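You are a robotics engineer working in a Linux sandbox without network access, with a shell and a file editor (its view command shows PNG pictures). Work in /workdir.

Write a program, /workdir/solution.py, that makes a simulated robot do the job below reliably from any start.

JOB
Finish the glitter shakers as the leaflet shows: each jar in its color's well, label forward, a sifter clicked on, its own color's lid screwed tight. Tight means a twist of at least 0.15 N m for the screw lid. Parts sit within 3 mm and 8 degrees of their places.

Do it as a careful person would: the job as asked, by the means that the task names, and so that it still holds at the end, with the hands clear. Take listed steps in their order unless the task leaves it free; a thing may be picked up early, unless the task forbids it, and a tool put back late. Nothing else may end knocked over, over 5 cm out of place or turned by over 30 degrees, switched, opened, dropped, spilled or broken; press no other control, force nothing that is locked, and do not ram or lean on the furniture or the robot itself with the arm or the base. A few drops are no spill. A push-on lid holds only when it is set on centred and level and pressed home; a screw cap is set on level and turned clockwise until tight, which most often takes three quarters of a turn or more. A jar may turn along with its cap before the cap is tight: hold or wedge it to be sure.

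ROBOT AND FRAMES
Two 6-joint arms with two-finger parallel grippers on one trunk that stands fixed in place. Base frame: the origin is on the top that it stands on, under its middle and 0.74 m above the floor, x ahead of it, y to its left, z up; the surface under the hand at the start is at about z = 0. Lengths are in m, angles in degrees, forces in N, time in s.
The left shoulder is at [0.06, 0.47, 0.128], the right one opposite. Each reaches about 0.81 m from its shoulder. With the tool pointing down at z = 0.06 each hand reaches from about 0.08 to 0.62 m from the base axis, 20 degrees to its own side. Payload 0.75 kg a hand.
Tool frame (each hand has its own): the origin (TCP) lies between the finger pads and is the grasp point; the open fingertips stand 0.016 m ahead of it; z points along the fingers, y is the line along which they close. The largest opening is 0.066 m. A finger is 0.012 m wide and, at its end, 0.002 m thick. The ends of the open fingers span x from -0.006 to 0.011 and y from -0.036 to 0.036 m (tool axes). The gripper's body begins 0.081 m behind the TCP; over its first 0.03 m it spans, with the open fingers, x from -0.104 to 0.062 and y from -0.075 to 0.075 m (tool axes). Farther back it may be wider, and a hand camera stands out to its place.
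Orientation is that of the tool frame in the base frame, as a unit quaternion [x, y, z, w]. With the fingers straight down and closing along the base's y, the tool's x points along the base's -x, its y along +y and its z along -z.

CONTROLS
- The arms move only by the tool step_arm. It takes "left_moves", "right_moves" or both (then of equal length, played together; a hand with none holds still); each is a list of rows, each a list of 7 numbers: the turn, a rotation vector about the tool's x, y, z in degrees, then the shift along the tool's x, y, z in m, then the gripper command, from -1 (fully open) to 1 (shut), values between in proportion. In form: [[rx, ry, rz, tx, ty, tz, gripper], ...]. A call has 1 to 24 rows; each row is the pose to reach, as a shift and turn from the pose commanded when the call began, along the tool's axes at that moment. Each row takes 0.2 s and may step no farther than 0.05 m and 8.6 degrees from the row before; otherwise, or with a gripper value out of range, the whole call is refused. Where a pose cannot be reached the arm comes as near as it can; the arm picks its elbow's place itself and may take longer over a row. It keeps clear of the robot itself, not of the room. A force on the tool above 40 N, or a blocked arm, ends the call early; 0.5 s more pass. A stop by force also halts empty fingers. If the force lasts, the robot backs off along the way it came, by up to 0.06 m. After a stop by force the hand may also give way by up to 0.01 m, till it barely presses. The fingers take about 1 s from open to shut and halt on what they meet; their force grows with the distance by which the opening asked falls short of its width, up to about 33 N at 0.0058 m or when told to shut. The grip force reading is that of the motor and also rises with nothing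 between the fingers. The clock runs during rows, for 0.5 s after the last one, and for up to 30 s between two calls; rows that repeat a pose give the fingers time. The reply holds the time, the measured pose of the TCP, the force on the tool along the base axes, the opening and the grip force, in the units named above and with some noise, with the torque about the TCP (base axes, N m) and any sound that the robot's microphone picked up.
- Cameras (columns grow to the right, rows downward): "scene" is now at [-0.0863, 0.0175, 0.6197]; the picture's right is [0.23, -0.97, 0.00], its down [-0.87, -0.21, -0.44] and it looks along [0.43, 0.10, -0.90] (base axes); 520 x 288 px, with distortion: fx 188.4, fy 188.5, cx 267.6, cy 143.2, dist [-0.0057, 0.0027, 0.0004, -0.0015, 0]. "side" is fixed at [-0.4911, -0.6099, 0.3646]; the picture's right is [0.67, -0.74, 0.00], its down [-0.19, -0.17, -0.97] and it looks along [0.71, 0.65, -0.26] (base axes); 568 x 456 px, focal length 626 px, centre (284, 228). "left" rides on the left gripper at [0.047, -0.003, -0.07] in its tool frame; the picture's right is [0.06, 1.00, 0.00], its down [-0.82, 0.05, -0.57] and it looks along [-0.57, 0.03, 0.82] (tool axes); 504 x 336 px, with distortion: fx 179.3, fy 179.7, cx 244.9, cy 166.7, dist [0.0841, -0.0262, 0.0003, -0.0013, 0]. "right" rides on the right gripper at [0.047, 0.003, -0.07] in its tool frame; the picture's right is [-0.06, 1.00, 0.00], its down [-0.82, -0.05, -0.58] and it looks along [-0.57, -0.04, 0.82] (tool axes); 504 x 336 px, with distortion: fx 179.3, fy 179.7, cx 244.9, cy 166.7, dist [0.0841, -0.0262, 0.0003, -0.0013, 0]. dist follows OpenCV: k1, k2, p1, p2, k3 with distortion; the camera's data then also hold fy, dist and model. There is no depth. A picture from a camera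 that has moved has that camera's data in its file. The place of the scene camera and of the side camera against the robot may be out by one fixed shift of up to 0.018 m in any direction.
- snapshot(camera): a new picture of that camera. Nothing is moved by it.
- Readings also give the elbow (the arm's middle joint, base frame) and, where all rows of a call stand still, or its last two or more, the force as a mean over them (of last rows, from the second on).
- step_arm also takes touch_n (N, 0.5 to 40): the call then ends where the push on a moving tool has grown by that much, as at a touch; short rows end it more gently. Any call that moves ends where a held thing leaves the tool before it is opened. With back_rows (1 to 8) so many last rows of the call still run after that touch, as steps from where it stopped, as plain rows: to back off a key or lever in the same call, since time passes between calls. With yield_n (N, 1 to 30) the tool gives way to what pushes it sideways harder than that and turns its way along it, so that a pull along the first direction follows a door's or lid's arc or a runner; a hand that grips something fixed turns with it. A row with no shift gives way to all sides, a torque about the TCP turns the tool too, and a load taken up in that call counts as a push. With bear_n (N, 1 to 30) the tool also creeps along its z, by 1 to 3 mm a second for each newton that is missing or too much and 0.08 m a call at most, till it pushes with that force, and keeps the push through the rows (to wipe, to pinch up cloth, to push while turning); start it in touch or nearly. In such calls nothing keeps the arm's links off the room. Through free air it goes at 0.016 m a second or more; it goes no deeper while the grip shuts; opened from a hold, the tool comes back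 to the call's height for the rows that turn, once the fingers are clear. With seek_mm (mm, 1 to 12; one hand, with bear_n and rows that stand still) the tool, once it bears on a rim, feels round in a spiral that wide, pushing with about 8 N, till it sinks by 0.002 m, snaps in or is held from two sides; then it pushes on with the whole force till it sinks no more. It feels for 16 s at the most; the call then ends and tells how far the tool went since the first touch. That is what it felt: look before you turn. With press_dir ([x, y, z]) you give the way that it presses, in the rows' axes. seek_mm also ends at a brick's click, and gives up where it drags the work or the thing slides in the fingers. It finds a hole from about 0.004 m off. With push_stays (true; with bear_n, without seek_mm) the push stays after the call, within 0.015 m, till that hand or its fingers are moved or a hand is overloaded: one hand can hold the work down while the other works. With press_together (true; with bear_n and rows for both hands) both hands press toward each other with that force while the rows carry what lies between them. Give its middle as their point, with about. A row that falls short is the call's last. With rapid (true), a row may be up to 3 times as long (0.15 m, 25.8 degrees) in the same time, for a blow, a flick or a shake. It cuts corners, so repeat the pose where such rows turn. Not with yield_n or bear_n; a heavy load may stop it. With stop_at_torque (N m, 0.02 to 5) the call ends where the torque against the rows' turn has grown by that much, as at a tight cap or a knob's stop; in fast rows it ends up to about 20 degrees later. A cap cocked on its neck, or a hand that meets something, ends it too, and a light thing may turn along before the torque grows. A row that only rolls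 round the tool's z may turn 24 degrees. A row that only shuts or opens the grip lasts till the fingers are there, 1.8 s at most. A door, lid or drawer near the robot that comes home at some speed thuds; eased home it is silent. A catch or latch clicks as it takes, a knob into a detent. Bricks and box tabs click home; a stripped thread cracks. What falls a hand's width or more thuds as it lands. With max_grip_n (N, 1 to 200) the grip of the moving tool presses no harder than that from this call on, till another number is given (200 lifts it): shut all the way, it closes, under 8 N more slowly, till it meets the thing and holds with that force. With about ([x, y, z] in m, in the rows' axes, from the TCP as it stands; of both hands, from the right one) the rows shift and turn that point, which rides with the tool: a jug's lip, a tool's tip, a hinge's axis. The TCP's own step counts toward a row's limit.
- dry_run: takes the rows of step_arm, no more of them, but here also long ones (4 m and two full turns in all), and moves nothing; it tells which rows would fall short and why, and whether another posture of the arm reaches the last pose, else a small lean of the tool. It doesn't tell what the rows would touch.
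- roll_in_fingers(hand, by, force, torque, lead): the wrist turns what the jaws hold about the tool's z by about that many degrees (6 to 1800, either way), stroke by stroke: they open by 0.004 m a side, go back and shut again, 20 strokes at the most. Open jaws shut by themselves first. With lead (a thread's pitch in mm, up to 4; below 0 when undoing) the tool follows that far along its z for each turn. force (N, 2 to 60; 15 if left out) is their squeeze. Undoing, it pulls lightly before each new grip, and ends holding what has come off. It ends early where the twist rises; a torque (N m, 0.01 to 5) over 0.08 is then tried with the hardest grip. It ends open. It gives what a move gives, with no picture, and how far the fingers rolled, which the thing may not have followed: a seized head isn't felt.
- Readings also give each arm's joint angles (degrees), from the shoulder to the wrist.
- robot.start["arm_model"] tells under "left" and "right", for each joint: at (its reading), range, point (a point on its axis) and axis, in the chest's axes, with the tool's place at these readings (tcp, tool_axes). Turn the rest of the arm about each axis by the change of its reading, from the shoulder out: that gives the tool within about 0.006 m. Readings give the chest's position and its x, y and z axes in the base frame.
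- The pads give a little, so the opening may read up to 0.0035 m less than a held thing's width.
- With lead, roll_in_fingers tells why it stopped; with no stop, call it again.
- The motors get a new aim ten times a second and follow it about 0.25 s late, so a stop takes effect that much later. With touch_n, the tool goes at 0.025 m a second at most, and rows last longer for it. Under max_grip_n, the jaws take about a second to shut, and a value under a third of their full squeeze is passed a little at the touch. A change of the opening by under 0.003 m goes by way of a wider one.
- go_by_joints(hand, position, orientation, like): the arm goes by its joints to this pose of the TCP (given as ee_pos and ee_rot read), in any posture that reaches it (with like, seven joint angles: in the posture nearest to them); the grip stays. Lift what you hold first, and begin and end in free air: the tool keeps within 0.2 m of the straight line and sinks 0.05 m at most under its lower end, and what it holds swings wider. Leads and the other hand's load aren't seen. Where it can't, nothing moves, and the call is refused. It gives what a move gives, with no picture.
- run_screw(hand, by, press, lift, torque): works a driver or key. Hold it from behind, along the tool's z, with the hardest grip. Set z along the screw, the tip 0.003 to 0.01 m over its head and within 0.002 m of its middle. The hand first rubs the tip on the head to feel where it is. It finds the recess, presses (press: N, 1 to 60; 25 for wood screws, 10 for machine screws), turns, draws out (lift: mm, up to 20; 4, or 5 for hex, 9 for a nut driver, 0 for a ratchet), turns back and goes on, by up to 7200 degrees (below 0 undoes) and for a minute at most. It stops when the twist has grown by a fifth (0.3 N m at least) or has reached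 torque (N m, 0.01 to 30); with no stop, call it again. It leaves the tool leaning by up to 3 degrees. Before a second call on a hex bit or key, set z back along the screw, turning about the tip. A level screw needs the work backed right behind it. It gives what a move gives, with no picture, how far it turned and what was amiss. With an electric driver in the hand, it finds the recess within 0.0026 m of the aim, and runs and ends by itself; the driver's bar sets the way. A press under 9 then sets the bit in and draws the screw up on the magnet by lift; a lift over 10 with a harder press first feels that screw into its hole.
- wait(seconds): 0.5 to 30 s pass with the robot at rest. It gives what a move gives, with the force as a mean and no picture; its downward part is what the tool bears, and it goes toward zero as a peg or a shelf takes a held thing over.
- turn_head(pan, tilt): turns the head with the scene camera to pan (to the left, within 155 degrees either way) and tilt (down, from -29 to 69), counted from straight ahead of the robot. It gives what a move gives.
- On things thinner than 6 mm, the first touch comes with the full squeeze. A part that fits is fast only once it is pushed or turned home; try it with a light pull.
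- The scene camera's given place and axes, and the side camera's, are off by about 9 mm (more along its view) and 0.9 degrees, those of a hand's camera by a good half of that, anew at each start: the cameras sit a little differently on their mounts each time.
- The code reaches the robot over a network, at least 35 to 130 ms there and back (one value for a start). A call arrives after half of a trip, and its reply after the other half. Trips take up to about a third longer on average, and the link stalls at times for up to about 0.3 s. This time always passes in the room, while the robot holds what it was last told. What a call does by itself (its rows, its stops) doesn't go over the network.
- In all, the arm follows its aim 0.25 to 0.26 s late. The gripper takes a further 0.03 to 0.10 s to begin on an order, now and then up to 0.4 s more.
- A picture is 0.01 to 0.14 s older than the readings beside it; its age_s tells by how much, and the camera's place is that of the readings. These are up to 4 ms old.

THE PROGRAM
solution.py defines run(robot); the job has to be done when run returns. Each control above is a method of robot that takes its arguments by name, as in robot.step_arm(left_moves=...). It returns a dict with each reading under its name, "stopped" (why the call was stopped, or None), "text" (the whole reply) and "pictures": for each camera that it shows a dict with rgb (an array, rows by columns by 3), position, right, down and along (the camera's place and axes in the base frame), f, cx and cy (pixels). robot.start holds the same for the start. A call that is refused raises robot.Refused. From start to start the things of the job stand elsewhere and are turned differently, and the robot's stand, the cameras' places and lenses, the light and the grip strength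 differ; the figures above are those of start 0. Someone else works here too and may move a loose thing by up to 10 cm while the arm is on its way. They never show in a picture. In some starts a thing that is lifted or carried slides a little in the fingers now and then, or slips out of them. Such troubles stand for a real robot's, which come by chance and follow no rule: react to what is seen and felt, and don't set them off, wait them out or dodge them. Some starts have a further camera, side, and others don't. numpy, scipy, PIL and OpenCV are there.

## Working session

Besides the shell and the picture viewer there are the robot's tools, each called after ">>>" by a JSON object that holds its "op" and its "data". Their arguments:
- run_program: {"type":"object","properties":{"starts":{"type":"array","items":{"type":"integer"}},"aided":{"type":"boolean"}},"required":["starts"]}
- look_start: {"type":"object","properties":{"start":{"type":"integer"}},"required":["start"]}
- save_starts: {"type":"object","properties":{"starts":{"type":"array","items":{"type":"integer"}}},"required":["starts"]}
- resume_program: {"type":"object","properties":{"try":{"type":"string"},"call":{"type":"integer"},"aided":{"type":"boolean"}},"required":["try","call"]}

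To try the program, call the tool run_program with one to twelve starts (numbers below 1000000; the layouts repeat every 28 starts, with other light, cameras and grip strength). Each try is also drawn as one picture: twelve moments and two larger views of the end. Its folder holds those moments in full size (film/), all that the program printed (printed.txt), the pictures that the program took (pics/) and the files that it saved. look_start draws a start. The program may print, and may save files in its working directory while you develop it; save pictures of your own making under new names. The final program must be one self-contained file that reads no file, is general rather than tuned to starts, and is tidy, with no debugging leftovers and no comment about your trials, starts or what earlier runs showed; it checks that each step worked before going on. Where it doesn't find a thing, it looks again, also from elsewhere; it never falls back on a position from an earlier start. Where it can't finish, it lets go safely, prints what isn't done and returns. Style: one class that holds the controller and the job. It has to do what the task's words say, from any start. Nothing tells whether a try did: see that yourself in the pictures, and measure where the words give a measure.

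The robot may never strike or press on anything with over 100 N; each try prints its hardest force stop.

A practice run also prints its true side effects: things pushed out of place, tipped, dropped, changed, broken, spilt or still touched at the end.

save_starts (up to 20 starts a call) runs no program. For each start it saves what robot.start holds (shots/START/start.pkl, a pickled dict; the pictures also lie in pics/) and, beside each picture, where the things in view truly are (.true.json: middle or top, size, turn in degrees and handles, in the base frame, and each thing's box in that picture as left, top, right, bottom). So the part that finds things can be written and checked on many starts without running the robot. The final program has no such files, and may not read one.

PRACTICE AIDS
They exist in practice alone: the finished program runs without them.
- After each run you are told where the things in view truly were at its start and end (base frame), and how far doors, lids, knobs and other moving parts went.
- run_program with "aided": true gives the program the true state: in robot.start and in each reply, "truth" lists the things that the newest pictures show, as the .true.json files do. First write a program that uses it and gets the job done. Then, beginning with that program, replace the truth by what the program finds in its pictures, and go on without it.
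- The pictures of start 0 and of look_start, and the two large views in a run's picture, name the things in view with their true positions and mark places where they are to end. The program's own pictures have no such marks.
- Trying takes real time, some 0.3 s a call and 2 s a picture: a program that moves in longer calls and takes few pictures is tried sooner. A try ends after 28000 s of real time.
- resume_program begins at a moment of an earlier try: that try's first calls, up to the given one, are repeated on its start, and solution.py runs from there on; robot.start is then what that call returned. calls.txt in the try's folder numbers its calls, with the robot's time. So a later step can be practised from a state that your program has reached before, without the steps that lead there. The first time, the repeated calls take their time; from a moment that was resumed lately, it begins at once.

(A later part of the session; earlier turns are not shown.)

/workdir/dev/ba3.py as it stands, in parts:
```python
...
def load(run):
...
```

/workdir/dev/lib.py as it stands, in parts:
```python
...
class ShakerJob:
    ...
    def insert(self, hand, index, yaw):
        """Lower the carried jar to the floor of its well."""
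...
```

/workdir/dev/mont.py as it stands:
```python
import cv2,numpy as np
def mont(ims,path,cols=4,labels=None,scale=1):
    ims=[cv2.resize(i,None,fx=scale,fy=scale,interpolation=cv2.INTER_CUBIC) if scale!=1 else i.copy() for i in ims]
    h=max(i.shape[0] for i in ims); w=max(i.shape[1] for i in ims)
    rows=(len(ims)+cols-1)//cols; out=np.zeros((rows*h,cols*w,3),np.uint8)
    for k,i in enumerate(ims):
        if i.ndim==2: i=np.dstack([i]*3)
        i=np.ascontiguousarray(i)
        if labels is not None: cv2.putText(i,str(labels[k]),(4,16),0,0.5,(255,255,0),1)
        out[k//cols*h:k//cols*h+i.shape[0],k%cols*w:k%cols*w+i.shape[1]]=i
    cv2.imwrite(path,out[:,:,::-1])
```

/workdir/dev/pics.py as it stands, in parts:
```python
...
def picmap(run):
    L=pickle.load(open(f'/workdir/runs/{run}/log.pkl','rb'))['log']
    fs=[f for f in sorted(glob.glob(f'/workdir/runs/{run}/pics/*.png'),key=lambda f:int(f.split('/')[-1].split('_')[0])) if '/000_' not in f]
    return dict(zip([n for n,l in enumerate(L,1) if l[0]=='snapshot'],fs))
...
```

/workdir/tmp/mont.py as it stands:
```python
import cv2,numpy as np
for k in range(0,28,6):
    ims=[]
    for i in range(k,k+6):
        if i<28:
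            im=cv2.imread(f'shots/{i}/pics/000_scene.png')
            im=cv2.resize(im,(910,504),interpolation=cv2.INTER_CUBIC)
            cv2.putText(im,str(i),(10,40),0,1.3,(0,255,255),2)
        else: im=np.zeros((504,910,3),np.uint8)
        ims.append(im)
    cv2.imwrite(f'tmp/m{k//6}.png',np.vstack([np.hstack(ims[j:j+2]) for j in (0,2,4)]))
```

```bash
cd /workdir; cat dev/replay.py; cat dev/rec.py; cat dev/pics.py; cat dev/build.py; cat dev/plantest.py
```

```text
"""Offline robot that replays a run's log; pictures come from its folder."""
import pickle,glob,json,sys
import numpy as np
from PIL import Image
def load_pic(f):
    d=json.load(open(f[:-4]+'.json')); d['rgb']=np.array(Image.open(f).convert('RGB')); return d
class Refused(Exception): pass
class Replay:
    Refused=Refused
    def __init__(s,run):
        run=glob.glob(f'/workdir/runs/{run}')[0]; s.run=run
        s.L=pickle.load(open(f'{run}/log.pkl','rb')); s.log=s.L['log']; s.n=0
        fs=[f for f in sorted(glob.glob(f'{run}/pics/*.png'),key=lambda f:int(f.split('/')[-1].split('_')[0])) if '/000_' not in f]
        s.files=dict(zip([n for n,l in enumerate(s.log) if l[0]=='snapshot'],fs))
        s.start=dict(s.L['start']); s.start['pictures']={h:load_pic(f'{run}/pics/000_{h}.png') for h in('left','right','scene')}
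    def reply(s,n):
        name,k,r=s.log[n]; r=dict(r)
        if name=='snapshot': r['pictures']={k['camera']:load_pic(s.files[n])}
        return r
    def snapshot(s,camera): return s.reply(s.n)
    def views(s,J,upto=10**9,first=0):
        out=[]
        for n,(name,k,r) in enumerate(s.log[:upto]):
            if isinstance(r,str): continue
            if 'left_ee_pos' in r: J.state=r
            if name=='snapshot' and n>=first: s.n=n; v=J.picture(k['camera']); v.n=n+1; out.append(v)
        return out
    def truth(s):
        T={}
        lay=int(s.run.split('start')[-1])%28
        srcs=[json.load(open(f)) for f in glob.glob(f'/workdir/shots/{lay}/pics/*.true.json')]
        srcs=[j['things'] if isinstance(j,dict) else j for j in srcs]+[r.get('truth') or [] for _,_,r in s.log[:58] if not isinstance(r,str)]
        for j in srcs:
            for t in j:
                if 'size' in t and not any(k[0]==t['name'] and np.linalg.norm(np.array(k[1])-t['centre'])<.01 for k in T): T[(t['name'],tuple(t['centre']))]=t
        return list(T.values())


import pickle, traceback, time
np.set_printoptions(precision=2, suppress=True, linewidth=200)
class Rec:
    def __init__(s, robot):
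        s.r = robot; s.start = robot.start; s.Refused = robot.Refused; s.log = []; s.truth = robot.start.get('truth')
    def __getattr__(s, name):
        def f(**k):
            try: r = getattr(s.r, name)(**k)
            except s.Refused as e:
                s.log.append((name, k, str(e))); print('REFUSED', len(s.log), name, e); raise
            s.log.append((name, k, {a: b for a, b in r.items() if a != 'pictures'}))
            if r.get('truth'): s.truth = r['truth']
            if r.get('stopped'): print('   #%d stopped:' % len(s.log), r['stopped'])
            return r
        return f
    def save(s, **more):
        st = {a: b for a, b in s.start.items() if a != 'pictures'}
        pickle.dump(dict(start=st, log=s.log, **more), open('log.pkl', 'wb'))
import sys,pickle,glob
sys.path.insert(0,'/workdir/dev')
from mont import *
from PIL import Image
def picmap(run):
    L=pickle.load(open(f'/workdir/runs/{run}/log.pkl','rb'))['log']
    fs=[f for f in sorted(glob.glob(f'/workdir/runs/{run}/pics/*.png'),key=lambda f:int(f.split('/')[-1].split('_')[0])) if '/000_' not in f]
    return dict(zip([n for n,l in enumerate(L,1) if l[0]=='snapshot'],fs))
if __name__=='__main__':
    ims=[];lab=[]
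    for a in sys.argv[1:]:
        if '_' in a: run=a; M=picmap(run); continue
        n=max([k for k in M if k<=int(a)] or [min(M)]); ims.append(np.array(Image.open(M[n]).convert('RGB'))); lab.append('%s #%d'%(run,n))
    mont(ims,'/workdir/tmp/a.png',3,labels=lab)
import sys,glob
src=''.join(open(f).read() for f in sorted(glob.glob('/workdir/parts/p*.py')))
open('/workdir/dev/lib.py','w').write(src)
if len(sys.argv)>1:
    i=src.find('\ndef run(robot)')
    if i>0: src=src[:i]
    src+=open('/workdir/dev/rec.py').read()+''.join(open(f).read() for f in sys.argv[1:])
open('/workdir/solution.py','w').write(src)
compile(src,'solution.py','exec')
"""Plan the whole job on the true layouts, without a robot."""
import sys,time; sys.path.insert(0,'/workdir/dev')
exec(open('/workdir/dev/offsurvey.py').read().split("if __name__")[0])
def truth(lay):
    T={}
    for f in glob.glob(f'/workdir/shots/{lay}/pics/*.true.json'):
        for t in json.load(open(f))['things']: T[(t['name'],tuple(t['centre']))]=t
    return list(T.values())
class Dummy:
    def __init__(s,lay): s.start=pickle.load(open(f'/workdir/shots/{lay}/start.pkl','rb'))
def model(lay):
    import os; J=ShakerJob(Dummy(lay)); J.errors[:34]=np.random.default_rng(lay+100*int(os.environ.get('SEED',0))).normal(size=34)*np.r_[ARM_DOUBT,ARM_DOUBT]*.8; n={'jar':0,'lid':0}
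    for t in truth(lay):
        k=NAMES.get(t['name'])
        if not k: continue
        th=J.add_thing(k,[*t['centre'][:2],t['foot_top_z'][0]],t['yaw']*DEG,half=np.array(t['size'][:2])/2)
        if k=='caddy': J.caddy=th
        if k in n: th.colour=COLOURS[(n[k]+lay)%4]; n[k]+=1; th.label[0]=1

    if not J.of_kind('leaflet'): print('no leaflet',lay); J.add_thing('leaflet',[.62,0,0],-90*DEG)
    lf=J.of_kind('leaflet')[0]; w=min((.64,.69,.74),key=lambda w:abs(w-lf.place[0]-.125)); J.heaps=[solid([w+.096,0,.4],np.eye(3),[.108,1,.4])]
    P={h:station(h,*PARKED,.25) for h in HANDS}; J.pose=lambda h:P[h]; G={h:OPEN for h in HANDS}; J.gap=lambda h:G[h]; J.log=[]
    def drive(h,p,a): P[h]=(p[-1],a[-1])
    J.drive=drive
    fw=J.find_way
    def find_way(h,a,b):
        r=fw(h,a,b)
        if r[1]>0: J.log.append('[lack %.0f room %.0f]'%(r[1]*1e3,r[2]*1e3))
        return r
    J.find_way=find_way
    def take(part,g):
        h=g.hand; G[h]=g.gap; p,a=J.grip_pose(g,part); J.travel(h,p+UP*HOVER[part.kind],a); P[h]=(p+UP*.015,a); G[h]=GRIPPED[part.kind]
        room=J.grip_room(h,part,p,a,g.gap); pitch=np.arccos(-a[2,2].clip(-1,1))/DEG
        J.log.append(h[0]+part.kind[0].upper()+('^' if g.height!=GRIP_HEIGHTS[part.kind][0] else '')+('(p%.0f)'%pitch if pitch>1 else '')+('(r%.1f)'%(room*1e3) if room<.003 else ''))
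        arm=J.arms[h]; arm.load=part; arm.hold=g.hold; part.label=np.roll(part.label,-round(g.turn/(np.pi/2)))
    def put(h,place,yaw,tip,seat,up):
        arm=J.arms[h]; part=arm.load; p,a=tool_for(arm.hold,place,upright(yaw,tip))
        J.travel(h,*((p+UP*up,a) if seat is None else J.raised(h,p+a@PEEK[part.kind],a,0))); seat is None or J.travel(h,p+UP*(.045 if part.kind=="jar" else .03),a); arm.load=None; part.seat=seat; part.home=seat is not None; J.set_place(part,place,yaw,tip); G[h]=WIDTH[part.kind]+.009
        P[h]=(p,a)
        if part.kind=='lid' and seat is not None:
            J.read_joints=lambda h:J.joints_for(h,*P[h]); r=np.diff(J.wrist_range(h,part))[0]/DEG
            if r<320: J.log.append('{%.0f}'%r)
        P[h]=J.raised(h,p,a,p[2]+HOVER[part.kind])
    J.take=take; J.stand=lambda h,s:(put(h,s.place,s.yaw,s.tip,None,.025),J.log.append('>'))
    J.insert=lambda h,i,y:put(h,J.seat_of('jar',i),y,0,i,.043); J.click_on=lambda h,i,y:put(h,J.seat_of('sifter',i),y,0,i,0); J.set_on=lambda h,i,y:put(h,J.seat_of('lid',i),y,0,i,0)
    J.screw=lambda *a:None; J.survey=lambda:None; J.search=lambda:J.log.append('SEARCH'); J.recover=lambda t:None
    return J
if __name__=='__main__':
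    for lay in map(int,sys.argv[1:]):
        t0=time.process_time(); J=model(lay); J.work(); J.use(None)
        print(lay,len(J.things),'%.0fs'%(time.process_time()-t0),sum(t.home for t in J.things),' '.join(J.log),flush=True)
```

```bash
cd /workdir; export OMP_NUM_THREADS=1; python3 dev/pics.py 015_start170 398 015_start173 365 015_start174 235 015_start189 429 015_start190 425 015_start194 567; sed -n 1,400p runs/015_start194/out.txt | grep -n -A28 "#299 " | cut -c1-190
```

```text
46:#299 393s DELIVER 0
47:#299 393s STAND jarpi [210. 135.   0.]
48-#303 400s   load  [-0.06  0.2  -1.74]
49-#309 405s   lower [26. 18. 10.  4. -2.] off [-2.43 -1.07  1.55] Fz 11.9 
50-#312 408s TAKE jarpi left for 0 gap 58 h 54.0 pitch 0 [210. 135.   0.]
51-#317 415s   locate jarpi True 0.71 [ 0.51 -2.03 -0.09] z -0.1
52-#322 420s   lower [21.  1.] off [-0.17 -0.61  1.63] Fz 1.4 
53-#326 424s   shut True 40.0 gf 33
54-#327 425s DELIVER 0
55-#332 433s   load  [-0.94  0.22 -0.71]
56-#332 433s   locate cad True 0.93 [-0.4   0.57  0.07] z 0.1
57-#347 448s   TRUE jar left off [2.03 0.86] gap 4 tilt 0 yaw 0 load [-0.94  0.22 -0.71]
58-#348 449s   lower [-3.] off [ 0.53  0.84 -2.63] Fz 1.4 
59-#349 450s   lower [-6.] off [-0.08 -0.7  -8.03] Fz -0.8 
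60-#353 453s   lower [-13. -21. -30.] off [ -0.26   0.11 -27.72] Fz 7.0 
61-#356 456s TAKE jargr left for 2 gap 58 h 54.0 pitch 0 [451.79 235.07   4.86]
62-#361 464s   locate jargr True 0.76 [ 0.3   0.11 -0.73] z 4.1
63-#366 468s   lower [21.  1.] off [ 0.28 -0.69  2.  ] Fz 0.1 
64-#370 473s   shut True 40.0 gf 33
65-#371 473s DELIVER 2
66-#371 473s STAND jargr [135.   0.   0.]
67-#375 481s   load  [ 0.86  0.28 -1.14]
68-#380 485s   lower [26. 18. 10.  4. -2.] off [-0.35  0.51 -0.53] Fz 8.2 
69-#383 488s TAKE jargr right for 2 gap 58 h 54.0 pitch 0 [135.   0.   0.]
70-#391 509s   locate jargr True 0.69 [-0.03  0.04 -0.02] z -0.0
71-#396 514s   lower [21.  1.] off [0.03 0.45 1.82] Fz 0.3 
72-#400 518s   shut True 40.1 gf 32
73-#401 519s DELIVER 2
74-#405 525s   load  [-0.21 -0.02 -1.45]
75-#405 525s   locate cad True 0.88 [ 0.23 -1.64 -0.01] z 0.1
```

View /workdir/tmp/a.png

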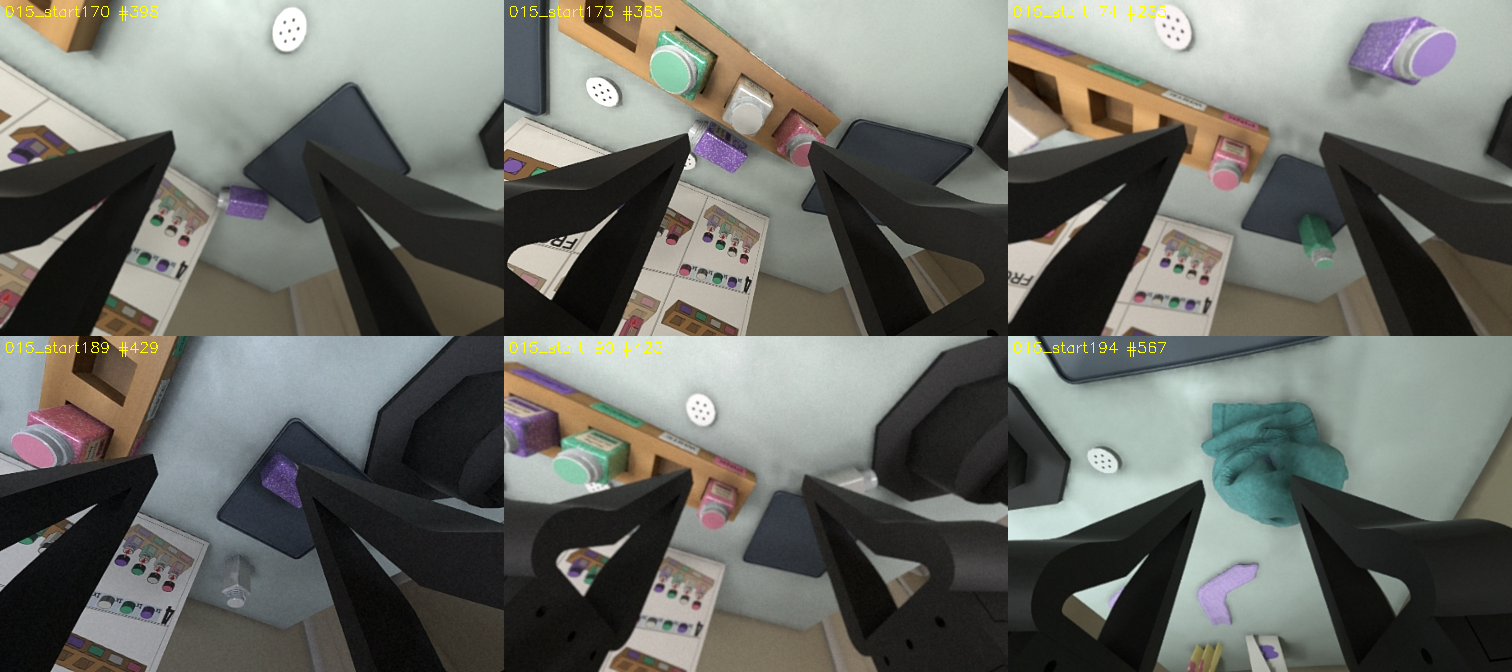

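```bash
cd /workdir; export OMP_NUM_THREADS=1; sed -n 14,46p runs/015_start194/out.txt | cut -c1-210; echo ...; sed -n 75,100p runs/015_start194/out.txt | cut -c1-210; echo; sed -n 14,30p runs/015_start174/out.txt | cut -c1-250
```

```text
#191 264s   locate cad True 0.79 [ 0.13 -0.19 -0.18] z 0.0
#191 264s   locate tra True 0.99 [0.03 0.21 0.28] z -0.0
#191 264s   stock 4 jarpi(469,13) jargr(452,235) lidpi(342,-279) sif(262,-286) lidgr(319,-369) jarwh(436,97) sif(434,-151) sif(213,46) sif(216,-518) lidwh(65,-310) lidpu(94,-202)
#191 264s   truth []
#191 264s TAKE jarwh left for 1 gap 58 h 54.0 pitch 0 [435.75  97.21  -0.59]
#199 284s   locate jarwh True 0.66 [-2.25 -1.03  1.27] z 0.7
#211 297s   lower [21.  1.] off [0.06 0.37 2.24] Fz 1.6 
#217 303s   shut True 40.4 gf 32
#218 304s DELIVER 1
#219 304s DROP jar [431.4   98.02  42.2 ]
Trying again, as the jar slipped out of the fingers.
#221 307s TROUBLE the jar slipped out of the fingers
#222 309s   forget jarwh
#239 330s   locate cad True 0.80 [ 0.05  0.78 -0.05] z -0.0
#239 330s   locate tra True 0.99 [-0.16 -0.34 -0.02] z 0.0
#239 330s   stock 4 jarpi(469,11) jargr(452,235) lidpi(342,-279) sif(262,-286) lidgr(319,-369) sif(433,-151) sif(214,46) sif(216,-518) lidwh(65,-310) lidpu(94,-202) jarwh(434,98)
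#239 330s   truth []
#239 330s TAKE jarwh left for 1 gap 58 h 54.0 pitch 0 [434.33  97.99  -0.39]
#243 336s   locate jarwh True 0.67 [-1.47  0.69  1.42] z 1.0
#248 340s   lower [21.  1.] off [ 0.17 -0.03 -0.96] Fz 0.6 
#250 343s   shut True 40.0 gf 33
#251 344s DELIVER 1
#255 348s   load  [ 0.02 -0.14 -1.07]
#255 348s   locate cad True 0.79 [-0.05 -0.09  0.04] z 0.0
#271 364s   TRUE jar left off [-0.21 -0.99] gap 4 tilt 0 yaw 1 load [ 0.02 -0.14 -1.07]
#273 366s   lower [-3.] off [ 0.23 -0.55 -0.88] Fz 0.1 
#274 367s   lower [-6.] off [ 0.11  0.25 -5.76] Fz 0.3 
#278 370s   lower [-13. -21. -30.] off [  0.24  -0.21 -26.6 ] Fz 6.7 
#281 374s TAKE jarpi left for 0 gap 58 h 54.0 pitch 18 [469.12  11.03  -0.41]
#286 380s   locate jarpi True 0.77 [-0.51  1.14  0.96] z 0.6
#294 388s   lower [21.  1.] off [-1.3   0.24  2.72] Fz 1.1 
#298 392s   shut True 40.0 gf 33
#299 393s DELIVER 0
...
#405 525s   locate cad True 0.88 [ 0.23 -1.64 -0.01] z 0.1
#420 540s   TRUE jar right off [ 3.05 -0.62] gap 5 tilt 0 yaw -1 load [-0.21 -0.02 -1.45]
#421 541s   lower [-3.] off [-0.42 -0.43 -1.63] Fz 0.5 
#422 541s   lower [-6.] off [-1.03 -0.14 -4.65] Fz 0.8 
#425 544s   lower [-13. -21. -30.] off [ -1.48   0.39 -28.29] Fz 5.4 
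#567 712s   locate cad True 0.69 [ 0.21  1.27 -0.03] z 0.0
#567 712s   locate tra True 0.99 [ 0.31 -0.55  0.01] z -0.0
#567 712s   locate tra True 0.99 [0.02 0.06 0.  ] z 0.0
#567 712s   stock 37 lidpi(342,-279) sif(263,-286) lidgr(318,-368) sif(434,-151) sif(214,46) sif(215,-517) lidwh(64,-309) lidpu(94,-201)
#567 712s   truth [('jar', [0.336, -0.158, 0.058], 71)]
#701 891s   locate cad True 0.73 [ 0.05 -0.37  0.  ] z 0.0
#701 891s   locate tra True 0.96 [-1.09  0.93 -0.  ] z -0.0
#701 891s   locate tra True 0.97 [0.39 0.33 0.03] z 0.0
#701 891s   stock 37 lidpi(342,-279) sif(263,-285) lidgr(318,-368) sif(434,-151) sif(215,47) sif(215,-517) lidwh(64,-309) lidpu(93,-201)
#701 891s   truth [('jar', [0.336, -0.158, 0.058], 71)]
#834 1071s   locate cad True 0.84 [-0.46 -0.62  0.02] z 0.1
#834 1071s   locate tra True 0.99 [ 0.23 -0.27  0.01] z -0.0
#834 1071s   locate tra True 0.99 [ 0.3   0.15 -0.04] z -0.0
#834 1071s   stock 37 lidpi(341,-279) sif(262,-285) lidgr(317,-368) sif(433,-151) sif(214,46) sif(214,-517) lidwh(63,-309) lidpu(93,-201)
#834 1071s   truth [('jar', [0.336, -0.158, 0.058], 71)]
#834 1071s TAKE sif right for 2 gap 54 h 2.5 pitch 0 [ 432.84 -151.4    -0.83]
#839 1109s   locate sif True 0.98 [0.51 0.46 0.14] z -0.7
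#845 1115s   lower [12.25  1.  ] off [-0.84  0.15  1.66] Fz 0.7 
#850 1120s   shut True 33.9 gf 33
#851 1121s DELIVER 2
#852 1122s DROP sifter [ 433.74 -151.24   46.13]

#196 265s   locate jarwh True 0.79 [-0.05  0.12 -0.44] z 0.1
#203 272s   lower [21.  1.] off [-0.27  0.35  1.87] Fz 0.7 
#211 280s   shut True 40.3 gf 20
#212 281s DELIVER 1
#214 290s DROP jar [305.47  43.58 140.78]
Trying again, as the jar slipped out of the fingers.
#216 292s TROUBLE the jar slipped out of the fingers
#217 294s   forget jarwh
#235 324s   locate cad True 0.79 [ 0.49 -0.34 -0.04] z -0.0
#235 324s   locate tra True 0.99 [-0.17 -0.02 -0.08] z 0.0
#235 324s   stock 4 jargr(414,282) jarpu(137,171) sif(416,-352) lidwh(332,-372) sif(246,-298) sif(250,-463) lidgr(555,-393) lidpu(465,-172) sif(211,-37) lidpi(208,-161)
#235 324s   truth [('jar', [0.345, -0.16, 0.059], 90)]
#235 324s TAKE jargr left for 2 gap 58 h 54.0 pitch 0 [413.66 282.04   4.39]
#241 333s   locate jargr True 0.75 [-0.63 -1.57  0.53] z 4.9
#249 341s   lower [21.  1.] off [-0.15 -0.23  2.47] Fz 1.1 
#254 346s   shut True 40.3 gf 20
#255 347s DELIVER 2
```

```bash
cd /workdir; export OMP_NUM_THREADS=1; python3 - <<'E'
import sys; sys.path.insert(0,'dev')
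from pics import *
from mont import mont
import numpy as np
ims=[];lab=[]
for run,ns in (('015_start194',(180,186,191,405)),('015_start174',(226,231))):
    M=picmap(run)
    for a in ns:
        n=max(k for k in M if k<=a); ims.append(np.array(Image.open(M[n]).convert('RGB'))); lab.append('%s #%d'%(run,n))
mont(ims,'tmp/a.png',3,labels=lab)
E
```

```text
(no output)
```

View /workdir/tmp/a.png

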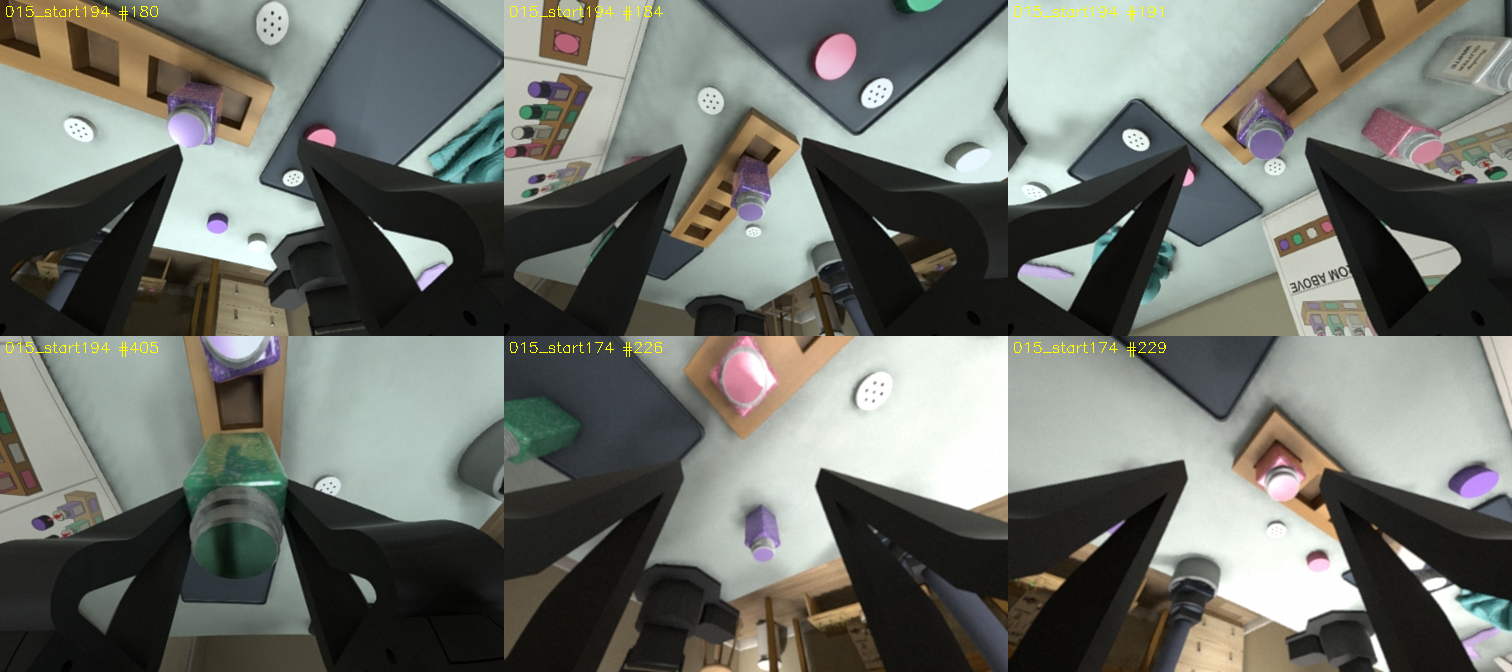

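```bash
cd /workdir; export OMP_NUM_THREADS=1; grep -n -E "TAKE (sif|lid[a-z]*)@" -A3 runs/015_start1{69,70,71,72}/out.txt | cut -c1-170 | head -60
```

```text
runs/015_start169/out.txt:197:#764 981s TAKE sif@2 right for 0 gap 54 h 2.5 pitch 138 [189.57 -74.22   9.78]
runs/015_start169/out.txt-198-#769 993s   locate sif@2 True 0.98 [ 0.47 -0.07  0.88] z 10.7
runs/015_start169/out.txt-199-#769 993s   locate tra False None [0. 0. 0.] z -0.0
runs/015_start169/out.txt-200-#769 993s   locate lidpu True 0.91 [-0.54  0.12 -0.35] z -0.2
--
runs/015_start170/out.txt:163:#705 931s TAKE sif@2 right for 2 gap 54 h 2.5 pitch 138 [ 462.69 -292.81   13.8 ]
runs/015_start170/out.txt-164-#709 942s   locate sif@2 True 0.99 [ 0.2  -0.37  0.45] z 14.3
runs/015_start170/out.txt-165-#709 942s   locate tra True 0.98 [-1.97  1.26  0.02] z -0.0
runs/015_start170/out.txt-166-#714 947s   lower [12.25  1.  ] off [ 0.71 -0.41  1.61] Fz 1.9 
--
runs/015_start170/out.txt:172:#737 973s TAKE sif@1 right for 2 gap 54 h 2.5 pitch 42 [  63.4  -206.47   17.9 ]
runs/015_start170/out.txt-173-#742 981s   locate sif@1 True 0.66 [ 0.5   2.62 -0.08] z 17.8
runs/015_start170/out.txt-174-#747 986s   lower [12.25  1.  ] off [ 1.19 -1.1   0.91] Fz 2.0 
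runs/015_start170/out.txt-175-#756 995s   shut True 34.2 gf 33
--
runs/015_start170/out.txt:286:#1108 1451s TAKE lidwh@2 right for 1 gap 61 h 5.0 pitch 138 [ 212.61 -147.09   21.39]
runs/015_start170/out.txt-287-#1113 1460s   locate lidwh@2 True 0.75 [-2.24  2.05 -1.12] z 20.3
runs/015_start170/out.txt-288-#1113 1460s   locate tra True 0.96 [ 2.47 -0.69  0.01] z 0.0
runs/015_start170/out.txt-289-#1118 1467s   lower [14.  1.] off [0.93 1.   1.43] Fz 1.5 
--
runs/015_start170/out.txt:297:#1149 1509s TAKE lidwh@2 right for 1 gap 61 h 5.0 pitch 138 [ 211.26 -149.33   21.05]
runs/015_start170/out.txt-298-#1154 1516s   locate lidwh@2 True 0.71 [-0.19  0.16  1.52] z 22.6
runs/015_start170/out.txt-299-#1154 1516s   locate tra False None [0. 0. 0.] z -0.0
runs/015_start170/out.txt-300-#1160 1523s   lower [14.  1.] off [1.86 1.38 2.15] Fz 0.8 
--
runs/015_start170/out.txt:306:#1184 1551s TAKE lidwh@1 right for 1 gap 61 h 5.0 pitch 42 [ 160.5  -164.86   21.5 ]
runs/015_start170/out.txt-307-#1189 1558s   locate lidwh@1 True 0.64 [-0.57  2.66 -0.33] z 21.2
runs/015_start170/out.txt-308-#1194 1563s   lower [14.  1.] off [ 0.94 -0.84  2.24] Fz 0.8 
runs/015_start170/out.txt-309-#1207 1576s   shut True 41.2 gf 33
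--
runs/015_start171/out.txt:195:#841 1082s TAKE sif@2 left for 1 gap 54 h 2.5 pitch 138 [193.2  102.04   9.19]
runs/015_start171/out.txt-196-#846 1090s   locate sif@2 True 0.98 [0.04 0.18 1.39] z 10.6
runs/015_start171/out.txt-197-#851 1095s   lower [12.25  1.  ] off [0.96 0.26 2.13] Fz 0.9 
runs/015_start171/out.txt-198-#857 1101s   shut True 33.6 gf 33
--
runs/015_start171/out.txt:210:#878 1130s TAKE sif@2 left for 1 gap 54 h 2.5 pitch 138 [190.76  98.89   9.8 ]
runs/015_start171/out.txt-211-#883 1141s   locate sif@2 True 0.96 [-0.48  0.25  0.62] z 10.4
runs/015_start171/out.txt-212-#888 1146s   lower [12.25  1.  ] off [ 0.78 -0.29  1.12] Fz 0.7 
runs/015_start171/out.txt-213-#901 1159s   shut True 33.7 gf 32
--
runs/015_start171/out.txt:218:#914 1176s TAKE sif@1 left for 1 gap 54 h 2.5 pitch 55 [192.53 100.77  17.9 ]
runs/015_start171/out.txt-219-#919 1183s   locate sif@1 True 0.62 [ 0.41  1.15 -0.68] z 17.2
runs/015_start171/out.txt-220-#926 1190s   lower [12.25  1.  ] off [0.32 0.26 1.14] Fz 0.2 
runs/015_start171/out.txt-221-#940 1204s   shut False 0.0 gf 25
--
runs/015_start172/out.txt:213:#844 1062s TAKE sif@2 right for 2 gap 54 h 2.5 pitch 138 [159.1  -72.17   9.45]
runs/015_start172/out.txt-214-#852 1082s   locate sif@2 True 0.97 [-0.25 -1.43  0.42] z 9.9
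runs/015_start172/out.txt-215-#856 1086s   lower [12.25  1.  ] off [0.71 0.38 0.21] Fz 2.4 
runs/015_start172/out.txt-216-#868 1097s   shut True 34.3 gf 27
```

```bash
cd /workdir; export OMP_NUM_THREADS=1; cat > dev/crops.py <<'E'
import sys; sys.path.insert(0,'/workdir/dev')
from pics import *
import numpy as np, cv2
def crops(items,cols=6,half=(70,55),zoom=2):
    ims=[];lab=[]
    for run,a,*c in items:
        M=picmap(run); n=max(k for k in M if k<=a); im=np.array(Image.open(M[n]).convert('RGB')); u,v=c or (245,110)
        im=np.pad(im,((100,100),(100,100),(0,0)))[100+v-half[1]:100+v+half[1],100+u-half[0]:100+u+half[0]]
        ims.append(cv2.resize(im,None,fx=zoom,fy=zoom,interpolation=cv2.INTER_CUBIC)); lab.append('%s #%d'%(run[-3:],n))
    mont(ims,'/workdir/tmp/a.png',cols,labels=lab)
E
python3 - <<'E'
import sys; sys.path.insert(0,'dev')
from crops import *
r='015_start%d'
crops([(r%169,769),(r%170,709),(r%171,846),(r%172,852),(r%170,1113),(r%170,742),(r%171,919),(r%170,1189),(r%194,839),(r%170,1154)],cols=5,half=(70,70))
E
```

```text
(no output)
```

View /workdir/tmp/a.png

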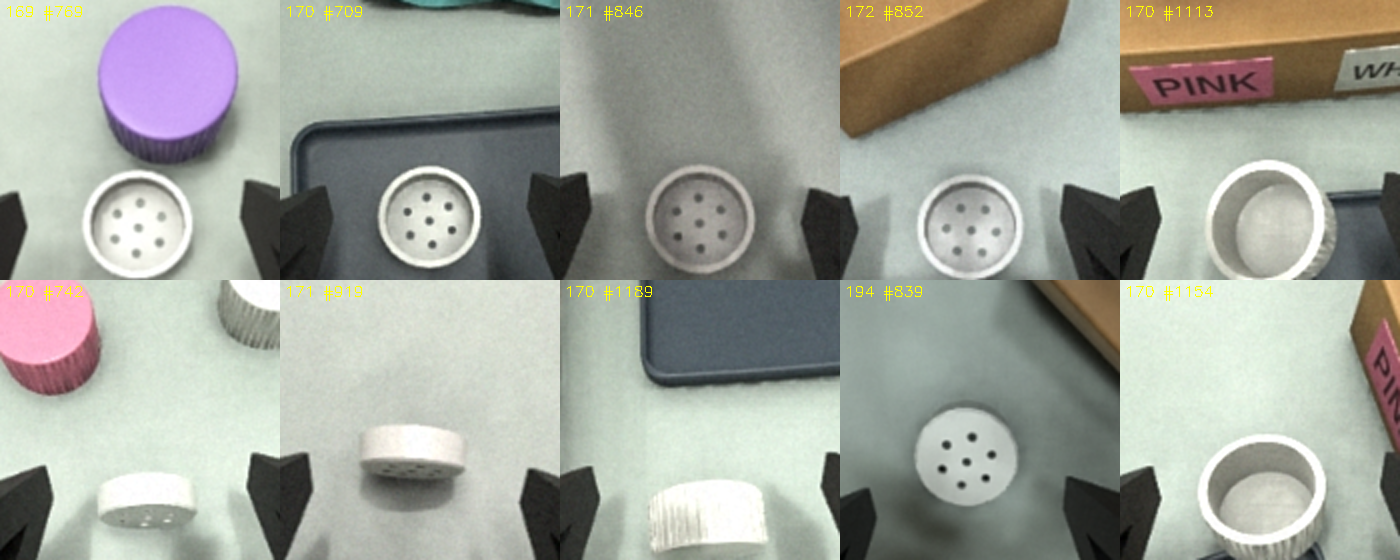

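```bash
cd /workdir; export OMP_NUM_THREADS=1; python3 - <<'E'
import pickle,numpy as np
for run,n in (('010_start57',125),('010_start57',628),('011_start86',117),('011_start86',378),('011_start98',394),('015_start171',220),('015_start189',159)):
    L=pickle.load(open(f'runs/{run}/log.pkl','rb'))['log']
    print(run,n)
    for k in range(n-5,n):
        name,a,r=L[k]
        if isinstance(r,str) or 'left_ee_pos' not in r: print('   ',name); continue
        h='left' if 'left_moves' in a or a.get('hand')=='left' else 'right' if 'right_moves' in a or a.get('hand')=='right' else '?'
        print('   ',name,len(a.get(h+'_moves',[])),'%.1f'%r['time'],h, r.get(h+'_ee_pos'),r.get(h+'_finger_gap'),(r['stopped'] or '')[:60])
E
for r in 010_start57 011_start86 011_start98; do grep -A7 "slipped out" runs/$r/out.txt | grep -E "stock|TAKE" | cut -c1-200; done
```

```text
010_start57 125
    go_by_joints 0 186.9 left [0.1203, 0.2767, 0.0525] 0.0586 
    step_arm 1 188.1 left [0.1206, 0.2764, 0.0525] 0.0403 
    step_arm 1 188.9 left [0.1199, 0.2775, 0.0657] 0.0403 
    step_arm 13 192.2 left [0.1858, 0.165, 0.1931] 0.0403 
    step_arm 13 194.5 left [0.2648, 0.0698, 0.1882] 0.0 stopped in row 9 (left hand): the held thing left the tool; 
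010_start57 628
    go_by_joints 0 850.7 right [0.0644, -0.1289, 0.0434] 0.0342 
    go_by_joints
    wait 0 852.4 ? None None 
    step_arm 4 853.8 right [0.0645, -0.1278, 0.1041] 0.0342 
    step_arm 18 857.0 right [0.063, -0.1725, 0.2986] 0.0 stopped in row 13 (right hand): the held thing left the tool
011_start86 117
    go_by_joints 0 176.5 left [0.1809, 0.1416, 0.0557] 0.058 
    go_by_joints 0 177.3 left [0.1807, 0.1414, 0.0556] 0.058 
    step_arm 1 179.2 left [0.1804, 0.1413, 0.0556] 0.0406 
    step_arm 1 180.0 left [0.1792, 0.1441, 0.0683] 0.0406 
    step_arm 15 182.3 left [0.1753, 0.0561, 0.1033] 0.0 stopped in row 9 (left hand): the held thing left the tool; 
011_start86 378
    step_arm 12 531.7 left [0.2403, 0.0656, 0.1881] 0.0338 
    snapshot
    step_arm 12 534.8 left [0.1836, 0.0444, 0.1876] 0.0338 
    snapshot
    step_arm 11 539.4 left [0.2704, 0.115, 0.0643] 0.0 stopped in row 11 (left hand): the held thing left the tool;
011_start98 394
    go_by_joints 0 517.8 right [0.3942, -0.0691, 0.0192] 0.054 
    go_by_joints 0 518.6 right [0.3937, -0.0697, 0.019] 0.054 
    step_arm 1 519.9 right [0.3934, -0.0693, 0.0192] 0.0349 
    step_arm 1 520.7 right [0.3933, -0.0697, 0.0343] 0.0349 
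    step_arm 8 522.1 right [0.3919, -0.0671, 0.1043] 0.0 stopped in row 5 (right hand): the held thing left the tool;
015_start171 220
    wait 0 302.9 ? None None 
    go_by_joints 0 303.8 left [0.3843, 0.2961, 0.0625] 0.0586 
    step_arm 1 305.4 left [0.3841, 0.2959, 0.0626] 0.04 
    step_arm 1 306.2 left [0.3828, 0.2963, 0.0775] 0.04 
    step_arm 10 308.4 left [0.376, 0.1904, 0.1286] 0.0 stopped in row 8 (left hand): the held thing left the tool; 
015_start189 159
    go_by_joints 0 221.5 left [0.2044, 0.2526, 0.0577] 0.0581 
    go_by_joints 0 222.3 left [0.2047, 0.2527, 0.0574] 0.0581 
    step_arm 1 224.0 left [0.2046, 0.2525, 0.0574] 0.0405 
    step_arm 1 224.8 left [0.2041, 0.2531, 0.072] 0.0405 
    step_arm 8 226.8 left [0.2925, 0.1558, 0.1283] 0.0 stopped in row 7 (left hand): the held thing left the tool; 
#138 212s   stock 4 jarpu(422,292) sif(279,-219) lidgr(344,-262) sif(291,-330) sif(67,-70) lidpi(248,-78) sif(100,-185) lidpu(147,-64) lidwh(-0,-206) jarwh(224,127)
#641 877s   stock 4 lidgr(343,-261) lidpi(248,-76) lidpu(146,-62) lidwh(-1,-205) sif(78,-214)
#641 877s TAKE sif right for 2 gap 54 h 2.5 pitch 0 [  78.17 -213.68   -1.1 ]
#130 201s   stock 4 jargr(451,110) sif(463,-239) sif(457,-306) lidgr(331,-204) sif(245,-214) jarpu(506,383) sif(278,138) lidpu(640,-274) lidpi(86,-124) jarwh(170,252) jarpi(187,116)
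#392 561s   stock 4 sif(463,-239) sif(456,-306) lidgr(330,-203) sif(245,-213) lidpu(639,-274) lidpi(85,-124) sif(252,132)
#392 561s TAKE sif left for 1 gap 54 h 2.5 pitch 0 [252.48 132.03  -0.33]
#407 542s   stock 4 lidgr(413,-270) lidpi(302,-318) lidwh(204,-426) sif(393,-85)
#407 542s TAKE sif right for 2 gap 54 h 2.5 pitch 0 [393.38 -84.66  -0.73]
```

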